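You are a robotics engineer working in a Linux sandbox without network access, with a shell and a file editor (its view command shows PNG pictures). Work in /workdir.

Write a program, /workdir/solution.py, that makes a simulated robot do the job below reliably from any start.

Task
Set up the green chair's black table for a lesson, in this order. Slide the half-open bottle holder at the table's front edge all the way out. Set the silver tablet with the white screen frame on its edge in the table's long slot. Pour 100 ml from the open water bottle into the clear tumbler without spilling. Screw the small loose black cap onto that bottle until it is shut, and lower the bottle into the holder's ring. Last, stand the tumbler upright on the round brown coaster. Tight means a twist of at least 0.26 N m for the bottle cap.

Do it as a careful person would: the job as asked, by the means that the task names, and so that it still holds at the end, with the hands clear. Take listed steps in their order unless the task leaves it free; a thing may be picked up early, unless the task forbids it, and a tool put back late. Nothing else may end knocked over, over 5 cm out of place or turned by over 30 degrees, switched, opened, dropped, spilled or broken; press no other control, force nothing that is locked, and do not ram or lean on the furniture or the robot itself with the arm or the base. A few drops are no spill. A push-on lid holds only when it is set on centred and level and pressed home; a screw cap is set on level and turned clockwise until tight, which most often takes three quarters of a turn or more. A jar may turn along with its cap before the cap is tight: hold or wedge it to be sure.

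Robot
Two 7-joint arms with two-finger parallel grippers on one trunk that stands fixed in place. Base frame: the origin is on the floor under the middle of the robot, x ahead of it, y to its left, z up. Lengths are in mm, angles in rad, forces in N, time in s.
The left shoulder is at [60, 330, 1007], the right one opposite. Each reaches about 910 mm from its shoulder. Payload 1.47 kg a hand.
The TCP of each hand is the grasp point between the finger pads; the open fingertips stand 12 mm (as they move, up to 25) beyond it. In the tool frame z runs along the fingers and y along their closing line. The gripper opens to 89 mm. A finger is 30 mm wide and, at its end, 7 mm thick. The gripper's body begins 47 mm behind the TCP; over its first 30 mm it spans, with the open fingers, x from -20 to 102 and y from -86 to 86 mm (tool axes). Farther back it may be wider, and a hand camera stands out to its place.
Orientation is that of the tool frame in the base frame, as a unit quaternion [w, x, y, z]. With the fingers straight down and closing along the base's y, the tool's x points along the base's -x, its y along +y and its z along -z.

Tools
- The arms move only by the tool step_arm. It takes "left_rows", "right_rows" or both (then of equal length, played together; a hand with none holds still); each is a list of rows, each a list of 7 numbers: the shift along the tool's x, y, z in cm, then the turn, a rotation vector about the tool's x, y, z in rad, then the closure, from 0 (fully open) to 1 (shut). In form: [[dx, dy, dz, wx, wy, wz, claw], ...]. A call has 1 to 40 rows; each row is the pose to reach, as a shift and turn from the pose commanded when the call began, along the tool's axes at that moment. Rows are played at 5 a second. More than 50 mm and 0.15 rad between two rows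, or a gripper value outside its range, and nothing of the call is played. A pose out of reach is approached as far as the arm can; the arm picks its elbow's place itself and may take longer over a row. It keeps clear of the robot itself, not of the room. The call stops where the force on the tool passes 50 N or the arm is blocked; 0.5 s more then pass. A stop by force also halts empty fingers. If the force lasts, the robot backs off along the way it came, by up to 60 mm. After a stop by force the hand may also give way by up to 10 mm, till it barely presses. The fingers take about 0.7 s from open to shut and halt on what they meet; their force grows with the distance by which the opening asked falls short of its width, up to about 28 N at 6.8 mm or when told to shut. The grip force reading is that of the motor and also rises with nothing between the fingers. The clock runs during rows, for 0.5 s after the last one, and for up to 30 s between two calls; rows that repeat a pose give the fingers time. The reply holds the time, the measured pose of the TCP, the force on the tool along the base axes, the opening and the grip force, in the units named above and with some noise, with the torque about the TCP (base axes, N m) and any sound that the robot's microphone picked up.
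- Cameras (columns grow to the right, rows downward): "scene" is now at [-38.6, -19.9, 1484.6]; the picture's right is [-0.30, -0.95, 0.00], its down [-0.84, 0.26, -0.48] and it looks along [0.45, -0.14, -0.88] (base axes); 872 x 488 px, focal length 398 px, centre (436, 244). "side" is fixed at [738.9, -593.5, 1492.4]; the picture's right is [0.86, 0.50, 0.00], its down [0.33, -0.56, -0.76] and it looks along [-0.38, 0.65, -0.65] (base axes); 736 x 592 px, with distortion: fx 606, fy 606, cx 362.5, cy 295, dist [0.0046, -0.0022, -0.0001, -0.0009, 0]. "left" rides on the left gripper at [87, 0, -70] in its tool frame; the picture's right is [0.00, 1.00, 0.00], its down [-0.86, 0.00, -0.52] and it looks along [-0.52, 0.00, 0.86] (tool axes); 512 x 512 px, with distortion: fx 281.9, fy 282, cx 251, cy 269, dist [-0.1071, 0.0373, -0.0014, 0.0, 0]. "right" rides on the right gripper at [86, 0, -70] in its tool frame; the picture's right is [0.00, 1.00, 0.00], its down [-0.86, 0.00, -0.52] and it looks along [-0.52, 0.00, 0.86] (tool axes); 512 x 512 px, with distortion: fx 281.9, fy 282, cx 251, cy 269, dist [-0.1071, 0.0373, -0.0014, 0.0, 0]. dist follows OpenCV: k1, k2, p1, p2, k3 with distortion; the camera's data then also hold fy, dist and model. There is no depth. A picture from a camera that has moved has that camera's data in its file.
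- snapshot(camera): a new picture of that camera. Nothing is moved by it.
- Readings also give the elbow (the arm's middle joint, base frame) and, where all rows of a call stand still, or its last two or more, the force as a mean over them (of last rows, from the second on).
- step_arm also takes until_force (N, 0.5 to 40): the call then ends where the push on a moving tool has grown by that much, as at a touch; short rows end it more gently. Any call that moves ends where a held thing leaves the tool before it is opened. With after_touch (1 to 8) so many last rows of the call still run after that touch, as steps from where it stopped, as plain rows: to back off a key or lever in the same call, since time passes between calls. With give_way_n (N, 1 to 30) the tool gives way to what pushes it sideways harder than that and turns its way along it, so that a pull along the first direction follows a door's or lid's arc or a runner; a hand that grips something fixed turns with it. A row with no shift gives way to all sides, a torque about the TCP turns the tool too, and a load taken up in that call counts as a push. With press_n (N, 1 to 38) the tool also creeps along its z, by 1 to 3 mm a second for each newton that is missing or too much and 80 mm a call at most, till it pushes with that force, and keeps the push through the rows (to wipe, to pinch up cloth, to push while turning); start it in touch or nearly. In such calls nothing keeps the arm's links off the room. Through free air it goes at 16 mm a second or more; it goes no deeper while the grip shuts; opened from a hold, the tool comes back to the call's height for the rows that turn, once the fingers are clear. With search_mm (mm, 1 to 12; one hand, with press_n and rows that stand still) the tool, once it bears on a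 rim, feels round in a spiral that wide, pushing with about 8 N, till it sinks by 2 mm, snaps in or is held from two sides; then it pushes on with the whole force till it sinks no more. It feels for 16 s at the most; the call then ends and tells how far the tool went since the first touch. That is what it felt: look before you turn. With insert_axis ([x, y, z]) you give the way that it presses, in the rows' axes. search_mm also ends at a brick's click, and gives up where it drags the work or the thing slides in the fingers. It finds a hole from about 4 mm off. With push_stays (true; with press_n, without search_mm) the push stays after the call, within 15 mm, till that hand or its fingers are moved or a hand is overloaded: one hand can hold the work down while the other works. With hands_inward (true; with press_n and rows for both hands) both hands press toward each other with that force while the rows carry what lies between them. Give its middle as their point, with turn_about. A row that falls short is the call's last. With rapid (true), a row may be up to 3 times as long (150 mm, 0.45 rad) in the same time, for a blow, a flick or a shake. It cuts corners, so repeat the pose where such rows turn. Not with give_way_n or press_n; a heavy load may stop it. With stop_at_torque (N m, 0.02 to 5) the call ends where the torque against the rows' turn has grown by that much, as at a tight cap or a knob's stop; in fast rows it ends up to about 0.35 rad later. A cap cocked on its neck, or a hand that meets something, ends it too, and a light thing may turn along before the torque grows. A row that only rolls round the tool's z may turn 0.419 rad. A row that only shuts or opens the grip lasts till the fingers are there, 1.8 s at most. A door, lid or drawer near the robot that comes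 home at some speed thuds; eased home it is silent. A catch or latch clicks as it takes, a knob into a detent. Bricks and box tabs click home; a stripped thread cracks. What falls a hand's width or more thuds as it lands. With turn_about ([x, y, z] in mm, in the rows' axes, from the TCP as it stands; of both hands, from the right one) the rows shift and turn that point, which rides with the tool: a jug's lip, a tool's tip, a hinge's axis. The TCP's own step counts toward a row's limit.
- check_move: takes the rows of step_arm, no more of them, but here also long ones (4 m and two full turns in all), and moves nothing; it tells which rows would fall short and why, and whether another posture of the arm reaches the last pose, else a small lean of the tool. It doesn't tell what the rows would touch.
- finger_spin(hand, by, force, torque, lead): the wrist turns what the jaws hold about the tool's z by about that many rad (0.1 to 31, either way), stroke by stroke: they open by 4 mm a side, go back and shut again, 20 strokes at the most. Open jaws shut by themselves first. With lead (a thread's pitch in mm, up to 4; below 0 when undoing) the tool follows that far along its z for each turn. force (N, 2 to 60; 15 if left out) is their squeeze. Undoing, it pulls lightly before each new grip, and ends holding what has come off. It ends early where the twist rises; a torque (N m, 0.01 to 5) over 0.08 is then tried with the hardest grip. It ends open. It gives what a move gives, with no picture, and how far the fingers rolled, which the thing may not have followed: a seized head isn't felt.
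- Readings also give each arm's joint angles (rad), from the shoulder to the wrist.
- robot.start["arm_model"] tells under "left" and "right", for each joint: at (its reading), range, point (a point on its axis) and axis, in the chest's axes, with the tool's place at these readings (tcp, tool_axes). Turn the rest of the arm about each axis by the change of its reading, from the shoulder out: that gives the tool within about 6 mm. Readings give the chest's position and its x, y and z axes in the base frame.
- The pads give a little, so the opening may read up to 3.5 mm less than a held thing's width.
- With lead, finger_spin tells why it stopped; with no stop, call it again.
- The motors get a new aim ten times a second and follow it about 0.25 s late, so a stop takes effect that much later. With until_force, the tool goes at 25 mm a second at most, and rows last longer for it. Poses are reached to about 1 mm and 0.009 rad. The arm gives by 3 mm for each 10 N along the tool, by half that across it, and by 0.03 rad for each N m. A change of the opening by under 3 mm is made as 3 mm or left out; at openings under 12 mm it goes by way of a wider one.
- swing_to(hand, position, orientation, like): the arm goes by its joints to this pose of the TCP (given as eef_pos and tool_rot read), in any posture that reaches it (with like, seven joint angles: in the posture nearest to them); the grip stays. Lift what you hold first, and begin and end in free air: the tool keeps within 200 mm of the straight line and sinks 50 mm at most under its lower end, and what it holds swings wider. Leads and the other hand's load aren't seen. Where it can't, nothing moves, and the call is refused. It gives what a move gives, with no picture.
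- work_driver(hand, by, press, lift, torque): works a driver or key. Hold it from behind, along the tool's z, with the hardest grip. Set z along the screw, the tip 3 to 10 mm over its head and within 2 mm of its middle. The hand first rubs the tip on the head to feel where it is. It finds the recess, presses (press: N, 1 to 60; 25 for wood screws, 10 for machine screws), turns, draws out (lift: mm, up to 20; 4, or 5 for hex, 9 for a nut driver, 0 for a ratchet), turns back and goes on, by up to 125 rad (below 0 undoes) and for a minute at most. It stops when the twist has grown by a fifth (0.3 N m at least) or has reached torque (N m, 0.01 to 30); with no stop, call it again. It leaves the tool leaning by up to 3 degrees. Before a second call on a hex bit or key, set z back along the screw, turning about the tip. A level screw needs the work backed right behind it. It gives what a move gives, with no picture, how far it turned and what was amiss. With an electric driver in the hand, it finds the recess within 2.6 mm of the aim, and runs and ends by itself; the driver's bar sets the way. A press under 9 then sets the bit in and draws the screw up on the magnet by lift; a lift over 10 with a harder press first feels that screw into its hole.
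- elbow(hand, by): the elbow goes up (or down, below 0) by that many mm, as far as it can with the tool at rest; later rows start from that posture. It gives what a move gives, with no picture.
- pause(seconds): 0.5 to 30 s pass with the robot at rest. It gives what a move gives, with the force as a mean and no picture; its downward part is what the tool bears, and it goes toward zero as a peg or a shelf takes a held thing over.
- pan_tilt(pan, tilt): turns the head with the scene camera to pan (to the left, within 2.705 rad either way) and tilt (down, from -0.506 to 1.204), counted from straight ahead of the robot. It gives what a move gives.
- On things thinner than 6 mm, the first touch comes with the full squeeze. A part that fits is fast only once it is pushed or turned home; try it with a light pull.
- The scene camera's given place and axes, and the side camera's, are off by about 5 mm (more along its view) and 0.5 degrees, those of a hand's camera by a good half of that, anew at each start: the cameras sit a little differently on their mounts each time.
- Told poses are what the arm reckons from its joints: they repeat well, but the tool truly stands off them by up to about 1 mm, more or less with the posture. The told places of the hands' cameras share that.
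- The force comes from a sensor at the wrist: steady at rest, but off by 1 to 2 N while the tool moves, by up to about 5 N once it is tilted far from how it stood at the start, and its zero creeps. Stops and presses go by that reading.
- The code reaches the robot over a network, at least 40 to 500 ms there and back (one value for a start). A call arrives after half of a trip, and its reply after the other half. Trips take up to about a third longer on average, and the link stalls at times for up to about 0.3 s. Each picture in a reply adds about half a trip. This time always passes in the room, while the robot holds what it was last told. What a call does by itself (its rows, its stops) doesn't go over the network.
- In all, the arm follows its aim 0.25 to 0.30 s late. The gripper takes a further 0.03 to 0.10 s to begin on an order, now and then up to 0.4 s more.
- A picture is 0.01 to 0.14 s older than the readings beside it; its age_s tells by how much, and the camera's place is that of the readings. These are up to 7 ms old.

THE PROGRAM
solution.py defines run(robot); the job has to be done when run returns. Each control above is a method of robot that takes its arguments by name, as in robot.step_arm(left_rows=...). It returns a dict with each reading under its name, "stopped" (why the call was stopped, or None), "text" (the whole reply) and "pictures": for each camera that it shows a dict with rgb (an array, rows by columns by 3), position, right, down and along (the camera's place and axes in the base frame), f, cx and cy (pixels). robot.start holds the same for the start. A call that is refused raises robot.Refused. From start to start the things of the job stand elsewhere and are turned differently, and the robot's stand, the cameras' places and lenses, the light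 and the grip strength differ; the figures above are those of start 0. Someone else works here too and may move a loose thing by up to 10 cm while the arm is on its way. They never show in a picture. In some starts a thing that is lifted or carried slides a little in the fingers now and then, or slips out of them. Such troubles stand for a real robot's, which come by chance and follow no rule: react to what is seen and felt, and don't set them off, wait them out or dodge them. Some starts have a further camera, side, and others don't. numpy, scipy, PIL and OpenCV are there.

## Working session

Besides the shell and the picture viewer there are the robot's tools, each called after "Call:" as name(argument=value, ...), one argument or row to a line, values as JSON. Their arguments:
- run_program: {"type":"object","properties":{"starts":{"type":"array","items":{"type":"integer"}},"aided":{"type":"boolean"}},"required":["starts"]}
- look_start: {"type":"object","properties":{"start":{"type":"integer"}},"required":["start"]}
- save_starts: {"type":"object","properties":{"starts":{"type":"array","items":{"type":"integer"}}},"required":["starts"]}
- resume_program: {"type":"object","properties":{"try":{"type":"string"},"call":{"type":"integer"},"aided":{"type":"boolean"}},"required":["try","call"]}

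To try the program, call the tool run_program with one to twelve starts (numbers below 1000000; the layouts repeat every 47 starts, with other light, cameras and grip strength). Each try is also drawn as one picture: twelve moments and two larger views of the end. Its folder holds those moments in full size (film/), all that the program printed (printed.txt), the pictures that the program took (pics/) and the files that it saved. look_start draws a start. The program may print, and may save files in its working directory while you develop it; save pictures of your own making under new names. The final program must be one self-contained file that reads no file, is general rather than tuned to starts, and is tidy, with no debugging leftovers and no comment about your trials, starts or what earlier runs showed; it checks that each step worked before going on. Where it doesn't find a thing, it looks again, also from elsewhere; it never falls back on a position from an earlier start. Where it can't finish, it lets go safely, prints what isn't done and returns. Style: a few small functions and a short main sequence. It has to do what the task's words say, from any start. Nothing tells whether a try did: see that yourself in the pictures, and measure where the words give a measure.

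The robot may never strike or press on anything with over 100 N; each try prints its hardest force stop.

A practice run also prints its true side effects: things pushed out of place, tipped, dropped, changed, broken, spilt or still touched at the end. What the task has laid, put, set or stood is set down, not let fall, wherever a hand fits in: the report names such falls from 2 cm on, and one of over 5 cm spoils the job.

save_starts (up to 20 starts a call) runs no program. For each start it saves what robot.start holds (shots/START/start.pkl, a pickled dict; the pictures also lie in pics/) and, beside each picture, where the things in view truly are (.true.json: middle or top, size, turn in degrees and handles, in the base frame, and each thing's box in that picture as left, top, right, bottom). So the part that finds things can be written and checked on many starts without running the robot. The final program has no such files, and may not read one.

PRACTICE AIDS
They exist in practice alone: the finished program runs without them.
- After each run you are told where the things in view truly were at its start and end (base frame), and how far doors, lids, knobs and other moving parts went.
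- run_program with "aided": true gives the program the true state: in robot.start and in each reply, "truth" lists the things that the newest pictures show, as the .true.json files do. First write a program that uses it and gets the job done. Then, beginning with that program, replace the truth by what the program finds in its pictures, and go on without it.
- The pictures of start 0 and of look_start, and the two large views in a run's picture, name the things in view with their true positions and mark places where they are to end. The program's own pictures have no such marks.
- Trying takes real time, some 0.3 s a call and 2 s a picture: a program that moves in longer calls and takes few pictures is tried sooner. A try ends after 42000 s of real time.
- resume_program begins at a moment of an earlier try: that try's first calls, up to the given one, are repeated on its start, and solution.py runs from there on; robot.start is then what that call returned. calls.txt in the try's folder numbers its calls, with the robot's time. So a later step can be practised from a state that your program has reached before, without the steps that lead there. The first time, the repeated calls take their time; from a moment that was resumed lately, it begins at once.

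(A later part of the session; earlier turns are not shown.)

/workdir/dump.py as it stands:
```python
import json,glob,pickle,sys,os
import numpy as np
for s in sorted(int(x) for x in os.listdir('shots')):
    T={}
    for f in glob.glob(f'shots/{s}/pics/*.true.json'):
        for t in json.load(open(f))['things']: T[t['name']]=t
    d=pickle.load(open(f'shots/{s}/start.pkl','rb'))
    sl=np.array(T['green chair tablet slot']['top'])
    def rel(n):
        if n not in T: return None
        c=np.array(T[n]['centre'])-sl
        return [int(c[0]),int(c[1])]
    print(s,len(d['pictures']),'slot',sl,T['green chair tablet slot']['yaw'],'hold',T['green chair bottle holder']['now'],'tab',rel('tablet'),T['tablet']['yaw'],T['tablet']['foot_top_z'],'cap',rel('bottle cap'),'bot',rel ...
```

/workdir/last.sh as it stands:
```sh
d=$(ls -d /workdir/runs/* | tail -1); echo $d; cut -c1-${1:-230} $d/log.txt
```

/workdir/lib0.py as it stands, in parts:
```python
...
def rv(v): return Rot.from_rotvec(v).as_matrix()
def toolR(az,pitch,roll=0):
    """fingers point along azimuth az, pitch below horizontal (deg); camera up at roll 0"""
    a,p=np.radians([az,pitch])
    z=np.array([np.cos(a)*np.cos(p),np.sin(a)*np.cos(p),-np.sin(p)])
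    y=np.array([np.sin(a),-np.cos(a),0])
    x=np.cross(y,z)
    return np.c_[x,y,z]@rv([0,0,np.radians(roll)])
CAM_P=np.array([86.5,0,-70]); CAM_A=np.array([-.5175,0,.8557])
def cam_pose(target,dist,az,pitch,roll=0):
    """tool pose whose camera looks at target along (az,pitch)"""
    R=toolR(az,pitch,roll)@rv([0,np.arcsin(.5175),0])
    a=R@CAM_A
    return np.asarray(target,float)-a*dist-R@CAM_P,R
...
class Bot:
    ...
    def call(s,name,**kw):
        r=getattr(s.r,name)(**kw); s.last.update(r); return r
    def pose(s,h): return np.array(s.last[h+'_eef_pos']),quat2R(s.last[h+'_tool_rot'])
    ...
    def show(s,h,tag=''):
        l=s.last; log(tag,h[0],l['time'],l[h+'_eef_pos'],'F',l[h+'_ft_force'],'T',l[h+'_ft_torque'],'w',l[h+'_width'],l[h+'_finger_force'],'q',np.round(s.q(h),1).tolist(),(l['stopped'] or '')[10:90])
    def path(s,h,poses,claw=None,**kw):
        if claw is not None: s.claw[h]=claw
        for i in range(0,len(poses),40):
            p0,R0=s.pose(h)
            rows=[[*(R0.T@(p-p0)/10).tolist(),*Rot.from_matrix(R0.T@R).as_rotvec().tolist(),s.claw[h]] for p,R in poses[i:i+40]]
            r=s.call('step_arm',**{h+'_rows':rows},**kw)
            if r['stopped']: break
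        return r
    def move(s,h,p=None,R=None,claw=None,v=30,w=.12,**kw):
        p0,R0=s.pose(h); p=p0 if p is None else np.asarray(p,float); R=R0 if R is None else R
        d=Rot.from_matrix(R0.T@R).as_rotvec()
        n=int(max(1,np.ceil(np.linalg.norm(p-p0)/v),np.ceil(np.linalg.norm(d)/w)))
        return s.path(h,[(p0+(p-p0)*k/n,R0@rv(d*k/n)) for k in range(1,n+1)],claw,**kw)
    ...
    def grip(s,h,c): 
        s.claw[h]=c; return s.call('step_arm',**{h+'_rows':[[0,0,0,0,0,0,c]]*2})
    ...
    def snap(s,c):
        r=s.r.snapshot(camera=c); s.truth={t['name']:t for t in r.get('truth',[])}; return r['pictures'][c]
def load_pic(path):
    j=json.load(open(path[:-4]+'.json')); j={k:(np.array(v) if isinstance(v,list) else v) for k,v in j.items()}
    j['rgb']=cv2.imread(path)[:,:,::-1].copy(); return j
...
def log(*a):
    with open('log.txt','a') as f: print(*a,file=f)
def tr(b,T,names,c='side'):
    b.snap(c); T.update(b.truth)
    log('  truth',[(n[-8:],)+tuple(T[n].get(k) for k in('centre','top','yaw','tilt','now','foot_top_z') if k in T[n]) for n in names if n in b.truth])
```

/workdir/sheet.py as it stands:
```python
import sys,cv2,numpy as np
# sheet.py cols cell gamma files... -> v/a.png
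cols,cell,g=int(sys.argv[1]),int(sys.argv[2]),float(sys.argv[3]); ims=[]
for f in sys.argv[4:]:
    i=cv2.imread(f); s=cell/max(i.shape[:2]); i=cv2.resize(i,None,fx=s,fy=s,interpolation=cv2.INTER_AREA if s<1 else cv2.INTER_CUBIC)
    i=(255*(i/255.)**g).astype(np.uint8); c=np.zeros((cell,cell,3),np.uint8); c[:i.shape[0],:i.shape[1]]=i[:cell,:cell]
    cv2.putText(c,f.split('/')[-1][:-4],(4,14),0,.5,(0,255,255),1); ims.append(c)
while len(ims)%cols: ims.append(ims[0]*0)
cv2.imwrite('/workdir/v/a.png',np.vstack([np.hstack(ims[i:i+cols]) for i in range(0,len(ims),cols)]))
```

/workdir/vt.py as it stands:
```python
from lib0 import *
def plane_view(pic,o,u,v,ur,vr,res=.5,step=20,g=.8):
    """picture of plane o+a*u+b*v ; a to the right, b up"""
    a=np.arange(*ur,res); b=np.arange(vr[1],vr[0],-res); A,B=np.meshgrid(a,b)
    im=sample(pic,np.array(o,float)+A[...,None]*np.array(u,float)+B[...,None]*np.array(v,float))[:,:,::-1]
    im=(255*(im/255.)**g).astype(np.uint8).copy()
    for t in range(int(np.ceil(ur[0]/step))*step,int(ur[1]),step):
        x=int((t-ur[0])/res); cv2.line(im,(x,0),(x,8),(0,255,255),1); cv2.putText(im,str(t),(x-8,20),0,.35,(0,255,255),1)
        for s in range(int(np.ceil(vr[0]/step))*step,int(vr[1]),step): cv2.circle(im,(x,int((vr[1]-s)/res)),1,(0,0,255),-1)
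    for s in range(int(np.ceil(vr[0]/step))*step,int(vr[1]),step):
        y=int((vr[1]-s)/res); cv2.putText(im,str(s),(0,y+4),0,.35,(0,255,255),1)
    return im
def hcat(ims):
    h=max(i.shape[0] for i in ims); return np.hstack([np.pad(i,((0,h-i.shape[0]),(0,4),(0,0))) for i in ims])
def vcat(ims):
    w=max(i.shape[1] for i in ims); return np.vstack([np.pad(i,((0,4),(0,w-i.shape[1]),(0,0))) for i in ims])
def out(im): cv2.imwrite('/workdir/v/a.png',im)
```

```bash
cd /workdir; python dump.py | head -60; cat runs/006_start0/calls.txt | head -40; ls runs/*/ | head -40
```

```text
0 4 slot [315. -85. 757.] -89.0 hold 60.0 tab [137, -85] -180.0 [770.0, 780.0] cap [155, 235] bot [174, 131] tum [290, 228] coa [338, 2] []
1 4 slot [ 314. -135.  757.] -89.0 hold 60.0 tab [136, -85] -179.0 [770.0, 780.0] cap [156, 235] bot [165, 150] tum [335, 72] coa [325, -145] []
2 4 slot [ 415. -135.  757.] -89.0 hold 60.0 tab [137, -85] -180.0 [770.0, 780.0] cap [155, 235] bot [180, 137] tum [290, 180] coa [289, -84] []
3 4 slot [365. -85. 757.] -89.0 hold 60.0 tab [137, -85] -180.0 [770.0, 780.0] cap [155, 235] bot [185, 152] tum [306, 290] coa [319, -60] []
4 4 slot [ 365. -135.  757.] -89.0 hold 60.0 tab [137, -85] -180.0 [770.0, 780.0] cap [155, 235] bot [190, 157] tum [324, 116] coa [301, -119] []
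5 4 slot [ 365. -135.  757.] -89.0 hold 60.0 tab [135, -85] -179.0 [769.0, 783.0] cap [155, 235] bot [169, 113] tum [280, 107] coa [248, -102] []
6 4 slot [414. -85. 757.] -89.0 hold 60.0 tab [136, -85] -179.0 [770.0, 780.0] cap [156, 235] bot [193, 122] tum [329, 132] coa [256, -98] []
7 4 slot [365. -85. 757.] -89.0 hold 60.0 tab [137, -85] -180.0 [770.0, 780.0] cap [155, 235] bot [180, 127] tum [267, 251] coa [276, -117] []
8 4 slot [ 364. -135.  757.] -89.0 hold 60.0 tab [138, -85] -179.0 [770.0, 780.0] cap [156, 235] bot [195, 125] tum [71, 210] coa [275, -100] []
9 4 slot [415. -85. 757.] -89.0 hold 60.0 tab [137, -85] -180.0 [770.0, 780.0] cap [155, 235] bot [193, 151] tum [321, 136] coa [320, -157] []
10 4 slot [314. -85. 757.] -89.0 hold 60.0 tab [136, -85] -179.0 [770.0, 780.0] cap [156, 235] bot [166, 129] tum [326, 88] coa [260, -66] []
11 4 slot [ 315. -135.  757.] -89.0 hold 60.0 tab [137, -85] -180.0 [770.0, 780.0] cap [155, 235] bot [172, 128] tum [324, 287] coa [282, -73] []
12 4 slot [ 365. -135.  757.] -89.0 hold 60.0 tab [137, -85] -180.0 [770.0, 780.0] cap [155, 235] bot [221, 136] tum [327, 293] coa [325, -24] []
13 4 slot [314. -85. 757.] -89.0 hold 60.0 tab [136, -85] -179.0 [770.0, 780.0] cap [156, 235] bot [166, 134] tum [274, 80] coa [317, -134] []
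14 4 slot [365. -85. 757.] -89.0 hold 60.0 tab [137, -85] -180.0 [770.0, 780.0] cap [155, 235] bot [164, 90] tum [280, 253] coa [279, 50] []
15 4 slot [364. -85. 757.] -89.0 hold 60.0 tab [136, -85] -179.0 [770.0, 780.0] cap [156, 235] bot [200, 99] tum [75, 148] coa [273, -157] []
16 4 slot [315. -35. 757.] -89.0 hold 60.0 tab [134, -84] -179.0 [769.0, 783.0] cap [155, 235] bot [170, 101] tum [267, 104] coa [245, -73] []
17 4 slot [ 364. -135.  757.] -89.0 hold 60.0 tab [136, -85] -179.0 [770.0, 780.0] cap [156, 235] bot [159, 129] tum [273, 153] coa [293, -59] []
18 4 slot [364. -35. 757.] -89.0 hold 60.0 tab [137, -85] -180.0 [768.0, 784.0] cap [156, 235] bot [151, 145] tum [259, 262] coa [235, -15] []
19 4 slot [ 364. -135.  757.] -89.0 hold 60.0 tab [136, -85] -179.0 [770.0, 780.0] cap [156, 235] bot [167, 75] tum [322, 98] coa [328, -107] []
20 4 slot [365. -35. 757.] -89.0 hold 60.0 tab [134, -84] -179.0 [768.0, 784.0] cap [155, 235] bot [162, 71] tum [313, 87] coa [235, -68] []
21 4 slot [ 415. -135.  757.] -89.0 hold 60.0 tab [137, -85] -180.0 [770.0, 780.0] cap [155, 235] bot [190, 127] tum [305, 299] coa [276, 2] []
22 4 slot [ 365. -135.  757.] -89.0 hold 60.0 tab [137, -85] -180.0 [770.0, 780.0] cap [155, 235] bot [153, 75] tum [270, 269] coa [292, -130] []
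23 4 slot [415. -85. 757.] -89.0 hold 60.0 tab [136, -85] -180.0 [768.0, 784.0] cap [155, 235] bot [210, 91] tum [310, 278] coa [253, -33] []
24 4 slot [465. -85. 757.] -89.0 hold 60.0 tab [137, -85] -180.0 [770.0, 780.0] cap None bot [173, 154] tum [306, 166] coa [272, -14] []
25 4 slot [364. -85. 757.] -89.0 hold 60.0 tab [137, -85] -179.0 [770.0, 780.0] cap [156, 235] bot [160, 124] tum [279, 78] coa [284, -136] []
26 4 slot [365. -35. 757.] -89.0 hold 60.0 tab [137, -85] -179.0 [770.0, 780.0] cap None bot [212, 157] tum [270, 284] coa [321, -134] []
27 4 slot [364. -85. 757.] -89.0 hold 60.0 tab [136, -85] -179.0 [770.0, 780.0] cap [156, 235] bot [151, 139] tum [339, 93] coa [272, -69] []
28 4 slot [315. -85. 757.] -89.0 hold 60.0 tab [136, -85] -180.0 [769.0, 783.0] cap [155, 235] bot [161, 141] tum [328, 206] coa [252, -65] []
29 4 slot [365. -85. 757.] -89.0 hold 60.0 tab [137, -85] -180.0 [770.0, 780.0] cap None bot [146, 166] tum [320, 210] coa [302, 1] []
30 4 slot [365. -85. 757.] -89.0 hold 60.0 tab [137, -85] -180.0 [770.0, 780.0] cap [155, 235] bot [206, 150] tum [276, 281] coa [326, -42] []
31 4 slot [ 365. -135.  757.] -89.0 hold 60.0 tab [136, -85] -180.0 [768.0, 785.0] cap [155, 235] bot [192, 124] tum [326, 298] coa [228, -40] []
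32 4 slot [ 365. -135.  757.] -89.0 hold 60.0 tab [137, -85] -180.0 [770.0, 780.0] cap [155, 235] bot [150, 117] tum [290, 179] coa [298, -91] []
33 4 slot [414. -85. 757.] -89.0 hold 60.0 tab [136, -85] -179.0 [770.0, 780.0] cap [156, 235] bot [174, 78] tum [293, 153] coa [326, -143] []
34 4 slot [365. -85. 757.] -89.0 hold 60.0 tab [137, -85] -180.0 [770.0, 780.0] cap [155, 235] bot [169, 133] tum [297, 215] coa [309, -85] []
35 4 slot [314. -85. 757.] -89.0 hold 60.0 tab [137, -85] -179.0 [770.0, 780.0] cap [156, 235] bot [149, 117] tum [265, 123] coa [296, -9] []
36 4 slot [364. -85. 757.] -89.0 hold 60.0 tab [136, -85] -179.0 [770.0, 780.0] cap [156, 235] bot [159, 125] tum [294, 33] coa [320, -147] []
37 4 slot [ 365. -135.  757.] -89.0 hold 60.0 tab [137, -85] -180.0 [770.0, 780.0] cap [155, 235] bot [145, 98] tum [330, 290] coa [269, -86] []
38 4 slot [ 364. -135.  757.] -89.0 hold 60.0 tab [136, -85] -179.0 [770.0, 780.0] cap [156, 235] bot [146, 124] tum [330, 127] coa [285, -158] []
39 4 slot [414. -85. 757.] -89.0 hold 60.0 tab [136, -85] -179.0 [770.0, 780.0] cap [156, 235] bot [165, 90] tum [266, 147] coa [318, -1] []
1 1.7 s step_arm
2 4.2 s step_arm
3 6.7 s step_arm
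4 8.2 s step_arm
5 11.8 s step_arm
6 12.1 s snapshot
7 13.3 s step_arm
8 14.6 s step_arm
9 15.0 s snapshot
10 16.8 s step_arm
11 18.4 s step_arm
12 20.9 s step_arm
13 21.2 s snapshot
14 23.7 s step_arm
15 26.0 s step_arm
16 27.7 s step_arm
17 29.4 s step_arm
18 31.2 s step_arm
19 31.6 s snapshot
20 33.6 s step_arm
21 33.9 s snapshot
22 35.9 s step_arm
23 36.3 s snapshot
24 38.5 s step_arm
25 38.9 s snapshot
runs/003_start0/:
calls.txt
film
film.png
pics
printed.txt
solution.py

runs/004_start0/:
calls.txt
film
film.png
pics
printed.txt
solution.py

runs/005_start0/:
calls.txt
film
film.png
pics
printed.txt
solution.py

runs/006_start0/:
calls.txt
film
film.png
pics
printed.txt
solution.py

runs/007_start0/:
calls.txt
film
film.png
log.txt
pics
printed.txt
solution.py
```

View /workdir/start0/pics/000_scene.png

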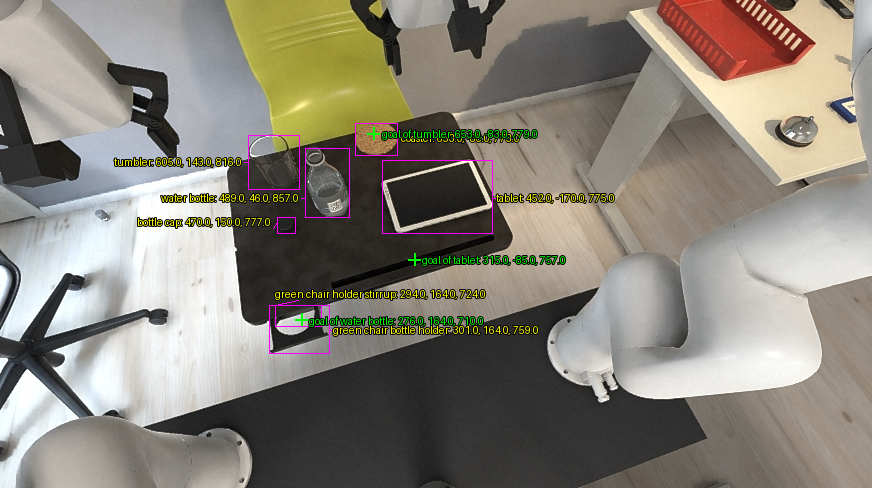

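```bash
cd /workdir; cat > solution.py <<'E'
import sys; sys.path.insert(0,'/workdir')
from lib0 import *
def run(robot):
    b=Bot(robot); T={}
    r=robot.pause(seconds=.5); b.last.update(r); log(r['text']); log(list(r))
    h='right'; b.claw[h]=1; b.claw['left']=0
    def w(tag,s=1,n=4):
        v=[b.call('pause',seconds=s) for i in range(n)]
        log(tag,v[-1]['time'],[x['right_mean force'][2] for x in v],[x['right_ft_force'][2] for x in v],v[-1]['right_ft_torque'],v[-1]['right_width'])
    w('up',.5,12); w('up',2,5); w('up',6,3)
    p,R=b.pose(h)
    for k in range(4):
        b.move(h,p-[0,0,20],v=5); w('down'); b.grip(h,0); w('open'); b.grip(h,1); w('shut'); b.move(h,p,v=5); w('up')
E
```

```text
(no output)
```

Call:
resume_program(
  try="runs/012_start0",
  call=78,
  aided=true,
)

```text
start 0: the program ran to its end; ended at 324 s after 101 calls; force stops 0; side effects: bottle is still touched; picture: runs/013_start0/film.png
truly, at the start (base frame, mm): green chair bottle holder middle [301.0, 164.0, 759.0], slid to 60.0 (shut 0.0, open 102.0); tablet middle [452.0, -170.0, 775.0], turned -180.0 degrees; green chair tablet slot top [315.0, -85.0, 757.0], turned -89.0 degrees; water bottle middle [489.0, 46.0, 857.0], turned -97.0 degrees; tumbler middle [605.0, 143.0, 816.0], turned 125.0 degrees; green chair bottle holder ring top [276.0, 164.0, 710.0], turned -89.0 degrees; coaster middle [653.0, -83.0, 773.0], turned -95.0 degrees; bottle cap middle [470.0, 150.0, 777.0], turned -90.0 degrees; green chair holder stirrup middle [294.0, 164.0, 724.0], turned to -37.1 degrees (shut -90.0, open 0.0)
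truly, at the end (base frame, mm): green chair bottle holder middle [262.0, 160.0, 759.0], slid to 102.0 (shut 0.0, open 102.0); tablet middle [321.0, -126.0, 826.0], turned -179.0 degrees; green chair tablet slot top [320.0, -87.0, 757.0], turned -88.0 degrees; water bottle middle [494.0, 51.0, 872.0], turned -96.0 degrees; tumbler middle [608.0, 144.0, 816.0], turned 126.0 degrees; green chair bottle holder ring top [237.0, 159.0, 710.0], turned -88.0 degrees; coaster middle [659.0, -82.0, 773.0], turned -94.0 degrees; green chair table middle [503.0, -21.0, 761.0], turned to -0.0 degrees (shut 0.0, open 268.0); bottle cap middle [473.0, 149.0, 778.0], turned -89.0 degrees; green chair holder stirrup middle [237.0, 159.0, 718.0], turned to -0.0 degrees (shut -90.0, open 0.0)
truly, parts that move: green chair bottle holder slides from 0 (shut) to 102 (open) mm: 60 at the start, 60 to 102 on the way, 102 at the end; green chair holder stirrup turns from -90 (shut) to 0 (open) degrees: -37.1 at the start, -37.1 to -0 on the way, -0 at the end; green chair table turns from 0 (shut) to 268 (open) degrees: -0 at the start, -0 to -0 on the way, -0 at the end; green chair table bracket turns from 0 (shut) to -100 (open) degrees: 1 at the start, 1 to 1 on the way, 1 at the end; green chair swing arm turns from 0 (shut) to -75 (open) degrees: -0.1 at the start, -0.1 to -0.1 on the way, -0.1 at the end
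```

```bash
cd /workdir; ./last.sh 400
```

```text
bash: ./last.sh: Permission denied
```

```bash
cd /workdir; sh last.sh 700
```

```text
/workdir/runs/013_start0
time: 124.2
left_eef_pos: [590.4, 243.3, 825.4]
left_tool_rot: [0.479, 0.511, -0.429, 0.571]
left_ft_force: [-0.3, 0.2, -0.6]
left_mean force: [-0.24, 0.2, -0.35]
left_ft_torque: [-0.06, 0.02, 0.06]
left_width: 88.8
left_finger_force: 0.1
left_joint angles: [-1.082, 1.25, 0.902, 1.84, 0.819, 1.114, -2.471]
left_elbow: [232.1, 565.0, 1068.9]
right_eef_pos: [492.4, 44.8, 847.9]
right_tool_rot: [-0.462, 0.535, 0.533, 0.465]
right_ft_force: [0.1, -0.1, -3.3]
right_mean force: [0.01, 0.05, -3.25]
right_ft_torque: [0.05, 0.01, 0.02]
right_width: 62.7
right_finger_force: 26.1
right_joint angles: [0.136, 0.586, 0.222, 2.108, 1.756, 1.196, -2.717]
right_elbow: [261.1, -291.0, 1223.0]
chest position: [-0.0, 0.0, 1007.1]
chest axes: [[1.0, 0.0, 0.0], [0.0, 1.0, 0.0], [0.0, 0.0, 1.0]]
head pan, tilt: [-0.304, 1.075]
['stopped', 'text', 'time', 'left_eef_pos', 'left_tool_rot', 'left_ft_force', 'left_mean force', 'left_ft_torque', 'left_width', 'left_finger_force', 'left_joint angles', 'left_elbow', 'right_eef_pos', 'right_tool_rot', 'right_ft_force', 'right_mean force', 'right_ft_torque', 'right_width', 'right_finger_force', 'right_joint angles', 'right_elbow', 'chest position', 'chest axes', 'head pan, tilt', 'truth', 'pictures']
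up 140.4 [-3.22, -3.22, -3.23, -3.24, -3.23, -3.24, -3.23, -3.21, -3.22, -3.23, -3.22, -3.22] [-3.2, -3.4, -3.3, -3.2, -3.3, -3.1, -3.3, -3.2, -3.2, -3.2, -3.1, -3.4] [0.07, 0.0, 0.02] 62.7
up 154.6 [-3.22, -3.19, -3.19, -3.2, -3.18] [-3.2, -3.2, -3.2, -3.3, -3.1] [0.01, 0.01, 0.03] 62.7
up 175.1 [-3.13, -3.15, -3.21] [-3.2, -3.1, -3.2] [0.03, 0.01, 0.03] 62.7
down 184.2 [-1.37, -0.79, -0.67, -0.66] [-1.0, -0.8, -0.7, -0.6] [0.06, -0.01, 0.02] 62.7
open 193.0 [-0.33, -0.31, -0.31, -0.31] [-0.3, -0.3, -0.3, -0.2] [0.05, 0.02, 0.03] 88.5
shut 202.5 [-0.22, -0.27, -0.24, -0.21] [-0.1, -0.4, -0.1, -0.2] [0.05, 0.0, 0.04] 63.3
up 212.2 [-3.44, -3.44, -3.44, -3.46] [-3.3, -3.4, -3.5, -3.4] [0.05, 0.01, 0.03] 62.7
down 221.1 [3.33, 3.27, 3.21, 3.26] [3.4, 3.2, 3.2, 3.0] [-0.02, -0.02, 0.09] 62.7
open 230.8 [-0.01, 0.0, 0.04, 0.02] [0.0, 0.1, 0.0, 0.2] [-0.02, 0.01, 0.06] 88.5
shut 240.1 [0.08, 0.07, 0.06, 0.03] [0.1, 0.0, 0.1, 0.0] [0.0, 0.0, 0.07] 62.7
up 249.1 [-3.43, -3.42, -3.41, -3.4] [-3.5, -3.5, -3.2, -3.3] [0.04, 0.01, 0.04] 62.7
down 258.2 [2.57, 2.58, 2.56, 2.58] [2.5, 2.5, 2.4, 2.6] [-0.04, -0.11, 0.05] 62.7
open 268.0 [0.03, 0.02, 0.03, 0.03] [0.1, 0.0, 0.1, -0.1] [0.02, 0.01, 0.08] 88.5
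shut 277.4 [-0.01, 0.01, 0.05, 0.03] [-0.2, 0.1, -0.1, 0.1] [-0.01, -0.01, 0.08] 62.7
up 286.4 [-3.26, -3.26, -3.25, -3.27] [-3.2, -3.2, -3.2, -3.3] [0.04, 0.02, 0.09] 62.7
down 295.4 [2.8, 2.77, 2.76, 2.74] [2.7, 2.8, 2.8, 2.7] [0.0, 0.0, 0.08] 62.7
open 305.1 [0.11, 0.13, 0.16, 0.13] [0.2, 0.0, 0.1, 0.1] [0.0, 0.01, 0.08] 88.8
shut 314.7 [0.09, 0.06, 0.07, 0.04] [0.0, -0.1, 0.0, -0.1] [0.02, 0.01, 0.08] 62.7
up 323.7 [-3.24, -3.25, -3.28, -3.29] [-3.0, -3.3, -3.4, -3.3] [0.04, 0.01, 0.06] 62.7
```

```bash
cd /workdir; cat > solution.py <<'E'
import sys; sys.path.insert(0,'/workdir')
from lib0 import *
def run(robot):
    b=Bot(robot); T={}
    r=robot.pause(seconds=.5); b.last.update(r)
    h='right'; b.claw[h]=1; b.claw['left']=0
    tr(b,T,('tumbler','water bottle'))
    tum=np.array(T['tumbler']['centre']); 
    def F(): return b.call('pause',seconds=.5)['right_mean force'][2]
    p0,R0=b.pose(h)
    def weigh(n=3):
        v=[F()]
        for k in range(n):
            b.move(h,p0-[0,0,18],v=10); b.path(h,[b.pose(h)],claw=.1); v.append(F())
            b.path(h,[b.pose(h)],claw=1); b.move(h,p0-[0,0,8],v=10); v.append(F())
        log('weigh',b.last['time'],v,np.round([v[i]-(v[i-1]+v[i+1])/2 for i in range(1,2*n,2)],2))
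    weigh()
    d=np.array([1.,0,0]); ax=np.cross([0,0,1],d)
    def pose(t):
        a=np.radians(t); c=np.interp(t,[60,70,80,90],[45,30,22,16])
        z=max(865,862+c-116*np.cos(a)+13*np.sin(a))
        return np.r_[tum[:2]-131*d[:2],z],rv(ax*a)@R0
    b.move(h,np.r_[p0[:2],865]); b.move(h,pose(0)[0])
    b.snap('left'); b.snap('right')
    b.path(h,[pose(t) for t in range(5,71,5)]); log(70,F(),b.last['time']); b.snap('left'); b.snap('right')
    for t in np.arange(76,88.1,1.5):
        b.path(h,[pose(t)]); f=[F(),F()]; log(t,f,b.last['time'],b.last['right_ft_torque']); b.snap('left'); 
    b.snap('right'); b.snap('scene')
    b.path(h,[pose(t) for t in (84,80,75,70)]); log(70,F(),b.last['time']); b.snap('left'); b.snap('right')
    b.path(h,[pose(t) for t in range(65,-1,-5)]); b.move(h,np.r_[p0[:2],865]); b.move(h,p0)
    weigh(); b.snap('right'); b.snap('scene')
    for dist,az,pit in ((200,-80,25),(160,-80,15),(160,-80,40),(160,-80,55),(160,-50,25)):
        P,Rl=cam_pose(np.r_[tum[:2],810],dist,az,pit)
        log(P,Rl[:,2])
        if P[2]<800: 
            P,Rl=cam_pose(np.r_[tum[:2],810],dist,az,pit); c=P+Rl@CAM_P; Rl=toolR(az,0); P=c-Rl@CAM_P
            if P[2]<795: continue
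        if np.linalg.norm(P[:2]-tum[:2])<75: continue
        b.move('left',P,Rl); b.show('left'); b.snap('left')
E
```

```text
(no output)
```

Call:
resume_program(
  try="runs/012_start0",
  call=78,
  aided=true,
)

```text
start 0: the program ran to its end; ended at 240 s after 97 calls; force stops 0; side effects: bottle is still touched; picture: runs/014_start0/film.png
truly, at the start (base frame, mm): green chair bottle holder middle [301.0, 164.0, 759.0], slid to 60.0 (shut 0.0, open 102.0); tablet middle [452.0, -170.0, 775.0], turned -180.0 degrees; green chair tablet slot top [315.0, -85.0, 757.0], turned -89.0 degrees; water bottle middle [489.0, 46.0, 857.0], turned -97.0 degrees; tumbler middle [605.0, 143.0, 816.0], turned 125.0 degrees; green chair bottle holder ring top [276.0, 164.0, 710.0], turned -89.0 degrees; coaster middle [653.0, -83.0, 773.0], turned -95.0 degrees; bottle cap middle [470.0, 150.0, 777.0], turned -90.0 degrees; green chair holder stirrup middle [294.0, 164.0, 724.0], turned to -37.1 degrees (shut -90.0, open 0.0)
truly, at the end (base frame, mm): green chair bottle holder middle [262.0, 162.0, 759.0], slid to 102.0 (shut 0.0, open 102.0); tablet middle [321.0, -124.0, 826.0], turned -180.0 degrees; green chair tablet slot top [320.0, -86.0, 757.0], turned -88.0 degrees; water bottle middle [495.0, 51.0, 857.0], turned -90.0 degrees; tumbler middle [609.0, 145.0, 816.0], turned 125.0 degrees; green chair bottle holder ring top [238.0, 161.0, 710.0], turned -88.0 degrees; coaster middle [659.0, -81.0, 773.0], turned -94.0 degrees; green chair table middle [503.0, -20.0, 761.0], turned to -0.0 degrees (shut 0.0, open 268.0); bottle cap middle [474.0, 150.0, 777.0], turned -89.0 degrees; green chair holder stirrup middle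 [238.0, 161.0, 718.0], turned to -0.0 degrees (shut -90.0, open 0.0)
truly, parts that move: green chair bottle holder slides from 0 (shut) to 102 (open) mm: 60 at the start, 60 to 102 on the way, 102 at the end; green chair holder stirrup turns from -90 (shut) to 0 (open) degrees: -37.1 at the start, -37.1 to -0 on the way, -0 at the end; green chair table turns from 0 (shut) to 268 (open) degrees: -0 at the start, -0 to -0 on the way, -0 at the end
```

```bash
cd /workdir; sh last.sh 300; ls runs/014*/pics | grep png
```

```text
/workdir/runs/014_start0
  truth [('tumbler', [608.0, 143.0, 816.0], 126.0, 0, [770.0, 862.0]), ('r bottle', [494.0, 47.0, 877.0], -97.0, 0, [789.0, 964.0])]
weigh 151.6 [-3.22, -0.26, -3.26, -0.16, -3.22, -0.21, -3.29] [2.98 3.08 3.04]
70 -3.1 160.5
76.0 [-3.32, -3.32] 165.1 [0.06, 0.01, 0.06]
77.5 [-3.37, -3.41] 169.3 [0.05, 0.01, 0.04]
79.0 [-3.31, -3.31] 173.5 [0.06, 0.02, 0.05]
80.5 [-3.07, -3.03] 177.7 [0.02, 0.01, 0.05]
82.0 [-3.09, -3.05] 181.9 [0.03, 0.02, 0.03]
83.5 [-2.86, -2.8] 186.2 [0.05, 0.02, 0.05]
85.0 [-2.64, -2.58] 190.4 [0.04, 0.02, 0.08]
86.5 [-2.62, -2.54] 194.5 [0.07, 0.03, 0.02]
88.0 [-2.42, -2.38] 198.8 [0.08, 0.03, 0.07]
70 -1.9 203.3
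weigh 237.8 [-1.95, -0.1, 5.97, -0.29, 12.49, -0.05, 17.55] [ -2.11  -9.52 -15.07]
[590.22177525 243.8253228  816.04058002] [ 0.17264402 -0.97911291  0.10738693]
 l 239.8 [589.7, 244.1, 816.6] F [-0.3, 0.9, -0.1] T [0.03, 0.01, 0.03] w 88.8 0.0 q [-1.1, 1.3, 0.9, 1.8, 0.8, 1.1, -2.5] 
[597.01908307 205.27587453 787.8180105 ] [ 0.16678306 -0.94587374  0.2783995 ]
[596.42004223 208.67320395 816.62122382] [ 0.17158766 -0.97312198 -0.15359456]
[597.1122004  204.7477799  833.65530049] [ 0.15883788 -0.90081439 -0.40410884]
[565.49391026 193.65678515 799.13592169] [ 0.63907056 -0.76161464  0.10738693]
102_left.png
104_side.png
130_left.png
131_right.png
134_left.png
135_right.png
140_left.png
144_left.png
149_left.png
153_left.png
158_left.png
162_left.png
167_left.png
171_left.png
175_left.png
176_right.png
177_scene.png
180_left.png
181_right.png
207_right.png
208_scene.png
210_left.png
```

```bash
cd /workdir/runs/014_start0/pics; python /workdir/sheet.py 4 400 .8 130_left.png 134_left.png 144_left.png 153_left.png 162_left.png 171_left.png 175_left.png 180_left.png 210_left.png 131_right.png 176_right.png 207_right.png; sed -n 180,210p ../calls.txt
```

```text
(no output)
```

View /workdir/v/a.png

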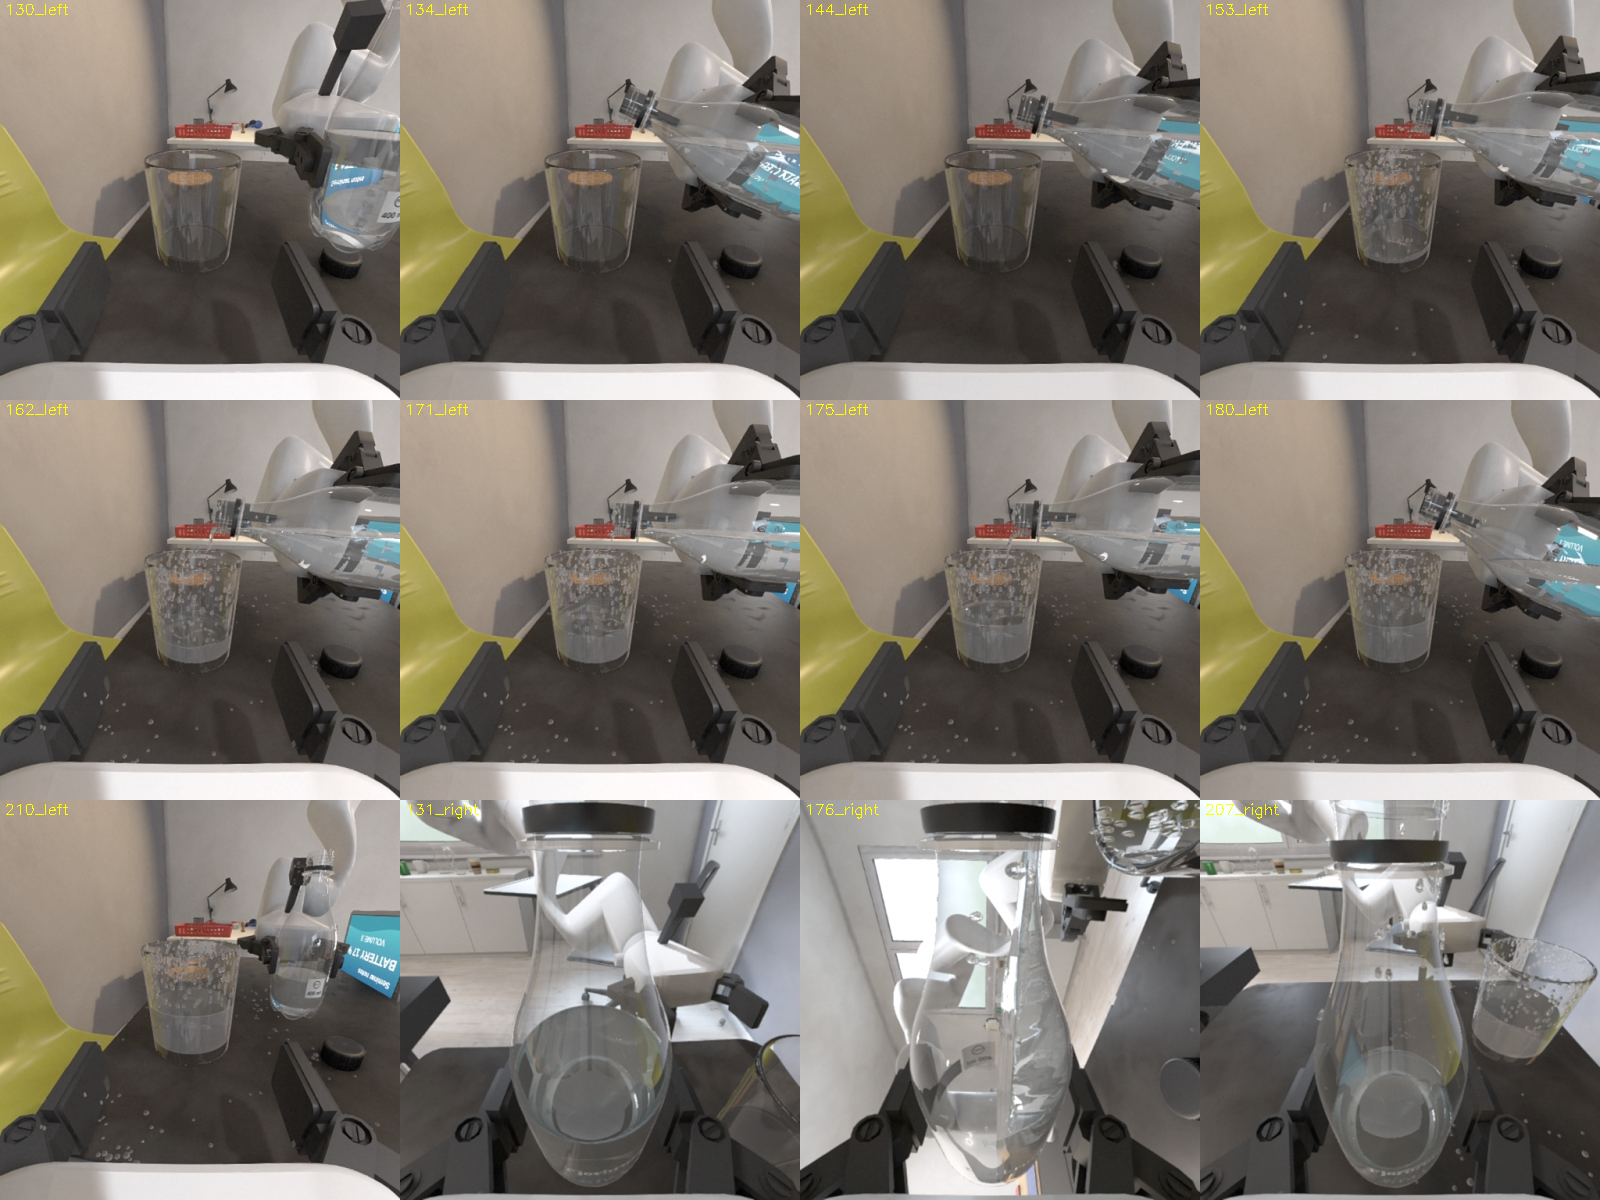

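```bash
cd /workdir; cat > t1.py <<'E'
from vt import *
ims=[]
for n in ('130','162','171','180','210'):
    p=load_pic(f'runs/014_start0/pics/{n}_left.png'); c=np.array([608.5,144,770]); d=p['position']-c; d[2]=0; d/=np.linalg.norm(d); u=np.cross([0,0,1],d)
    ims.append(plane_view(p,c+d*33,u,[0,0,1],(-45,45),(-5,105),.25,10,.7))
out(hcat(ims))
E
python t1.py; tail -32 runs/014_start0/calls.txt | tr '\n' ';'
```

```text
144 199.7 s snapshot;145 200.1 s snapshot;146 202.0 s step_arm;147 203.3 s pause;148 203.6 s snapshot;149 204.1 s snapshot;150 207.9 s step_arm;151 209.7 s step_arm;152 210.9 s step_arm;153 212.2 s pause;154 213.5 s step_arm;155 215.6 s step_arm;156 216.9 s pause;157 218.7 s step_arm;158 219.9 s step_arm;159 221.2 s pause;160 222.3 s step_arm;161 223.9 s step_arm;162 225.3 s pause;163 227.1 s step_arm;164 228.2 s step_arm;165 229.5 s pause;166 230.6 s step_arm;167 232.3 s step_arm;168 233.7 s pause;169 235.4 s step_arm;170 236.5 s step_arm;171 237.8 s pause;172 238.1 s snapshot;173 238.6 s snapshot;174 239.8 s step_arm;175 240.2 s snapshot;
```

View /workdir/v/a.png

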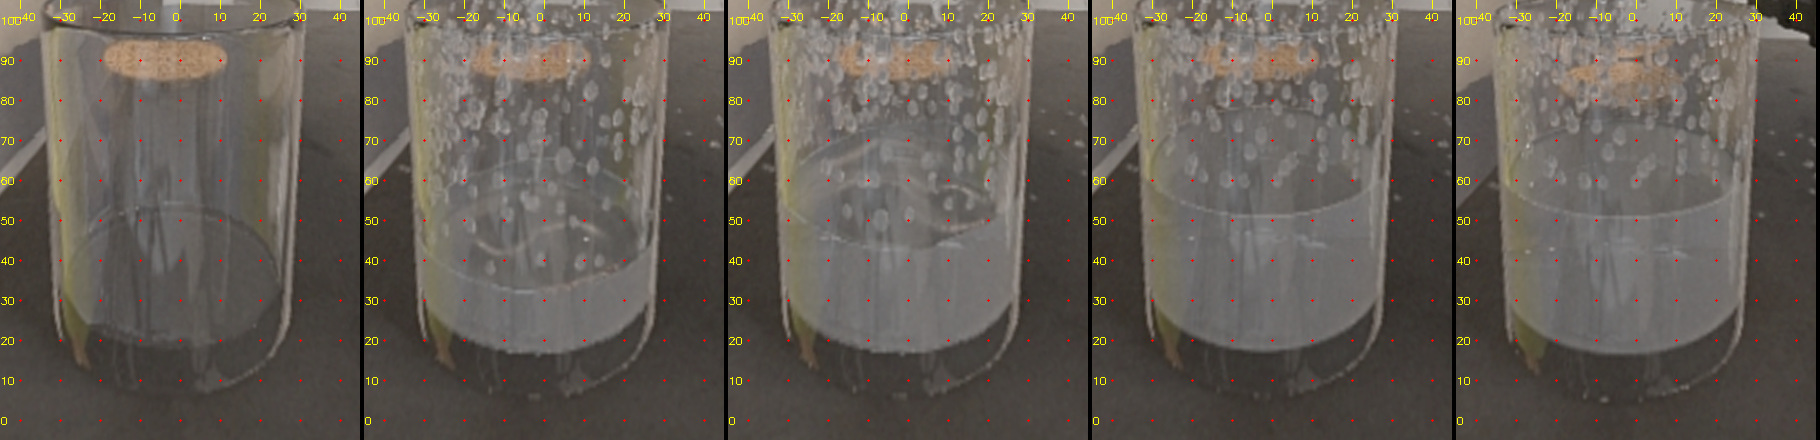

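```bash
cd /workdir; cat > solution.py <<'E'
import sys; sys.path.insert(0,'/workdir')
from lib0 import *
def run(robot):
    b=Bot(robot); T={}
    r=robot.pause(seconds=.5); b.last.update(r)
    h='right'; b.claw[h]=1; b.claw['left']=0
    def F(): return b.call('pause',seconds=.5)['right_mean force'][2]
    p0,R0=b.pose(h); b.show(h); tr(b,T,('water bottle',))
    b.move(h,p0-[0,0,25],v=2,until_force=2); b.show(h); tr(b,T,('water bottle',))
    b.grip(h,0.1); b.move(h,np.r_[p0[:2],828]); b.show(h); tr(b,T,('water bottle',))
    v=[]
    for k in range(6):
        v.append(F()); b.grip(h,1); b.show(h); b.move(h,np.r_[p0[:2],836],v=10); b.show(h); v.append(F())
        b.move(h,np.r_[p0[:2],828],v=10); b.show(h); b.grip(h,.1); 
    v.append(F()); tr(b,T,('water bottle',))
    log('weigh',b.last['time'],v,np.round([v[i]-(v[i-1]+v[i+1])/2 for i in range(1,len(v),2)],2))
E
```

```text
(no output)
```

Call:
resume_program(
  try="runs/014_start0",
  call=153,
  aided=true,
)

```text
start 0: the program ran to its end; ended at 272 s after 45 calls; force stops 0; side effects: none; picture: runs/015_start0/film.png
truly, at the start (base frame, mm): green chair bottle holder middle [301.0, 164.0, 759.0], slid to 60.0 (shut 0.0, open 102.0); tablet middle [452.0, -170.0, 775.0], turned -180.0 degrees; green chair tablet slot top [315.0, -85.0, 757.0], turned -89.0 degrees; water bottle middle [489.0, 46.0, 857.0], turned -97.0 degrees; tumbler middle [605.0, 143.0, 816.0], turned 125.0 degrees; green chair bottle holder ring top [276.0, 164.0, 710.0], turned -89.0 degrees; coaster middle [653.0, -83.0, 773.0], turned -95.0 degrees; bottle cap middle [470.0, 150.0, 777.0], turned -90.0 degrees; green chair holder stirrup middle [294.0, 164.0, 724.0], turned to -37.1 degrees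 (shut -90.0, open 0.0)
truly, at the end (base frame, mm): green chair bottle holder middle [262.0, 159.0, 759.0], slid to 102.0 (shut 0.0, open 102.0); tablet middle [321.0, -127.0, 826.0], turned -180.0 degrees; green chair tablet slot top [320.0, -88.0, 757.0], turned -88.0 degrees; water bottle middle [496.0, 58.0, 857.0], turned -91.0 degrees; tumbler middle [608.0, 143.0, 816.0], turned 126.0 degrees; green chair bottle holder ring top [237.0, 158.0, 710.0], turned -88.0 degrees; coaster middle [659.0, -82.0, 773.0], turned -94.0 degrees; green chair table middle [503.0, -22.0, 761.0], turned to -0.0 degrees (shut 0.0, open 268.0); bottle cap middle [473.0, 149.0, 777.0], turned -89.0 degrees; green chair holder stirrup middle [237.0, 158.0, 718.0], turned to -0.0 degrees (shut -90.0, open 0.0)
truly, parts that move: green chair bottle holder slides from 0 (shut) to 102 (open) mm: 60 at the start, 60 to 102 on the way, 102 at the end; green chair holder stirrup turns from -90 (shut) to 0 (open) degrees: -37.1 at the start, -37.1 to -0 on the way, -0 at the end; green chair table turns from 0 (shut) to 268 (open) degrees: -0 at the start, -0 to -0 on the way, -0 at the end
```

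```bash
cd /workdir; sh last.sh 220
```

```text
/workdir/runs/015_start0
 r 212.2 [493.3, 45.3, 848.0] F [0.3, 0.3, -1.9] T [0.01, 0.01, 0.06] w 62.7 26.0 q [0.1, 0.6, 0.2, 2.1, 1.8, 1.2, -2.7] 
  truth [('r bottle', [495.0, 50.0, 875.0], -96.0, 0, [787.0, 962.0])]
 r 215.8 [493.9, 45.4, 830.5] F [0.2, 0.5, -0.5] T [0.0, 0.01, 0.05] w 62.4 25.0 q [0.1, 0.6, 0.2, 2.1, 1.8, 1.2, -2.7]  row 11 (right hand): the force on the tool changed by as much as was asked; the
  truth [('r bottle', [496.0, 50.0, 857.0], -94.0, 0, [770.0, 944.0])]
 r 218.8 [492.6, 44.7, 828.6] F [0.2, 0.5, -0.2] T [0.02, 0.02, 0.05] w 80.1 0.1 q [0.1, 0.6, 0.2, 2.1, 1.8, 1.2, -2.8] 
  truth [('r bottle', [496.0, 50.0, 857.0], -94.0, 0, [770.0, 944.0])]
 r 222.8 [492.9, 44.7, 828.8] F [-0.4, -0.4, 2.5] T [-0.01, 0.05, 0.04] w 62.4 26.5 q [0.1, 0.6, 0.2, 2.1, 1.8, 1.2, -2.8] 
 r 223.8 [492.5, 45.2, 835.1] F [0.5, 0.3, -1.9] T [0.02, 0.02, 0.08] w 62.4 26.4 q [0.1, 0.6, 0.2, 2.1, 1.8, 1.2, -2.7] 
 r 226.2 [493.7, 45.2, 828.8] F [0.5, -0.2, 0.1] T [0.02, -0.02, 0.05] w 62.4 26.2 q [0.1, 0.6, 0.2, 2.1, 1.8, 1.2, -2.8] 
 r 231.3 [493.9, 45.4, 828.1] F [0.5, 0.4, 0.0] T [-0.01, 0.0, 0.06] w 62.4 27.2 q [0.1, 0.6, 0.2, 2.1, 1.8, 1.2, -2.8] 
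 r 232.3 [492.4, 45.3, 834.8] F [0.0, 0.4, -2.1] T [0.04, 0.01, 0.01] w 62.4 26.6 q [0.1, 0.6, 0.2, 2.1, 1.8, 1.2, -2.7] 
 r 234.7 [493.5, 46.1, 828.4] F [0.1, 0.5, -1.8] T [-0.02, 0.01, 0.02] w 62.4 26.3 q [0.1, 0.6, 0.2, 2.1, 1.8, 1.2, -2.8] 
 r 239.7 [493.2, 45.8, 828.4] F [-0.2, -0.1, 0.2] T [0.02, 0.01, 0.03] w 62.4 25.7 q [0.1, 0.6, 0.2, 2.1, 1.8, 1.2, -2.8] 
 r 240.7 [493.3, 45.1, 835.3] F [0.2, 0.4, -2.3] T [0.07, 0.01, 0.04] w 62.4 25.7 q [0.1, 0.6, 0.2, 2.1, 1.8, 1.2, -2.7] 
 r 243.2 [493.5, 45.5, 828.3] F [0.0, 0.3, -1.9] T [-0.01, 0.0, 0.01] w 62.4 25.9 q [0.1, 0.6, 0.2, 2.1, 1.8, 1.2, -2.8] 
 r 247.9 [492.9, 45.6, 828.3] F [0.5, 0.5, 0.0] T [0.01, 0.01, 0.07] w 62.4 26.2 q [0.1, 0.6, 0.2, 2.1, 1.8, 1.2, -2.8] 
 r 249.0 [493.1, 44.9, 835.5] F [0.2, 0.4, -1.9] T [0.0, 0.01, 0.05] w 62.4 26.1 q [0.1, 0.6, 0.2, 2.1, 1.8, 1.2, -2.7] 
 r 251.4 [493.6, 45.2, 828.5] F [0.1, 0.3, -1.4] T [0.05, 0.0, 0.04] w 62.4 26.1 q [0.1, 0.6, 0.2, 2.1, 1.8, 1.2, -2.8] 
 r 256.1 [493.6, 45.2, 828.7] F [0.1, 0.1, -0.2] T [0.03, 0.0, 0.03] w 61.9 27.4 q [0.1, 0.6, 0.2, 2.1, 1.8, 1.2, -2.8] 
 r 257.3 [492.2, 45.3, 835.4] F [0.3, 0.4, -2.1] T [0.04, 0.01, 0.07] w 61.9 26.5 q [0.1, 0.6, 0.2, 2.1, 1.8, 1.2, -2.7] 
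 r 259.7 [494.1, 45.1, 828.7] F [0.3, 0.2, -1.2] T [0.02, 0.01, 0.04] w 61.9 26.7 q [0.1, 0.6, 0.2, 2.1, 1.8, 1.2, -2.8] 
 r 264.9 [493.9, 45.4, 828.1] F [0.1, 0.0, 0.1] T [0.01, 0.0, 0.06] w 61.9 26.1 q [0.1, 0.6, 0.2, 2.1, 1.8, 1.2, -2.8] 
 r 265.9 [492.8, 45.1, 834.9] F [0.7, 0.4, -2.1] T [0.03, 0.02, 0.11] w 61.9 25.7 q [0.1, 0.6, 0.2, 2.1, 1.8, 1.2, -2.7] 
 r 268.4 [493.9, 45.9, 828.2] F [0.5, 0.4, -1.7] T [-0.02, 0.02, 0.09] w 61.9 25.9 q [0.1, 0.6, 0.2, 2.1, 1.8, 1.2, -2.8] 
  truth [('r bottle', [496.0, 58.0, 857.0], -91.0, 0, [770.0, 944.0])]
weigh 271.1 [-0.18, -2.25, -0.04, -2.12, 0.03, -2.29, 0.03, -1.96, -0.34, -2.03, -0.02, -2.06, -0.17] [-2.14 -2.12 -2.32 -1.8  -1.85 -1.96]
```

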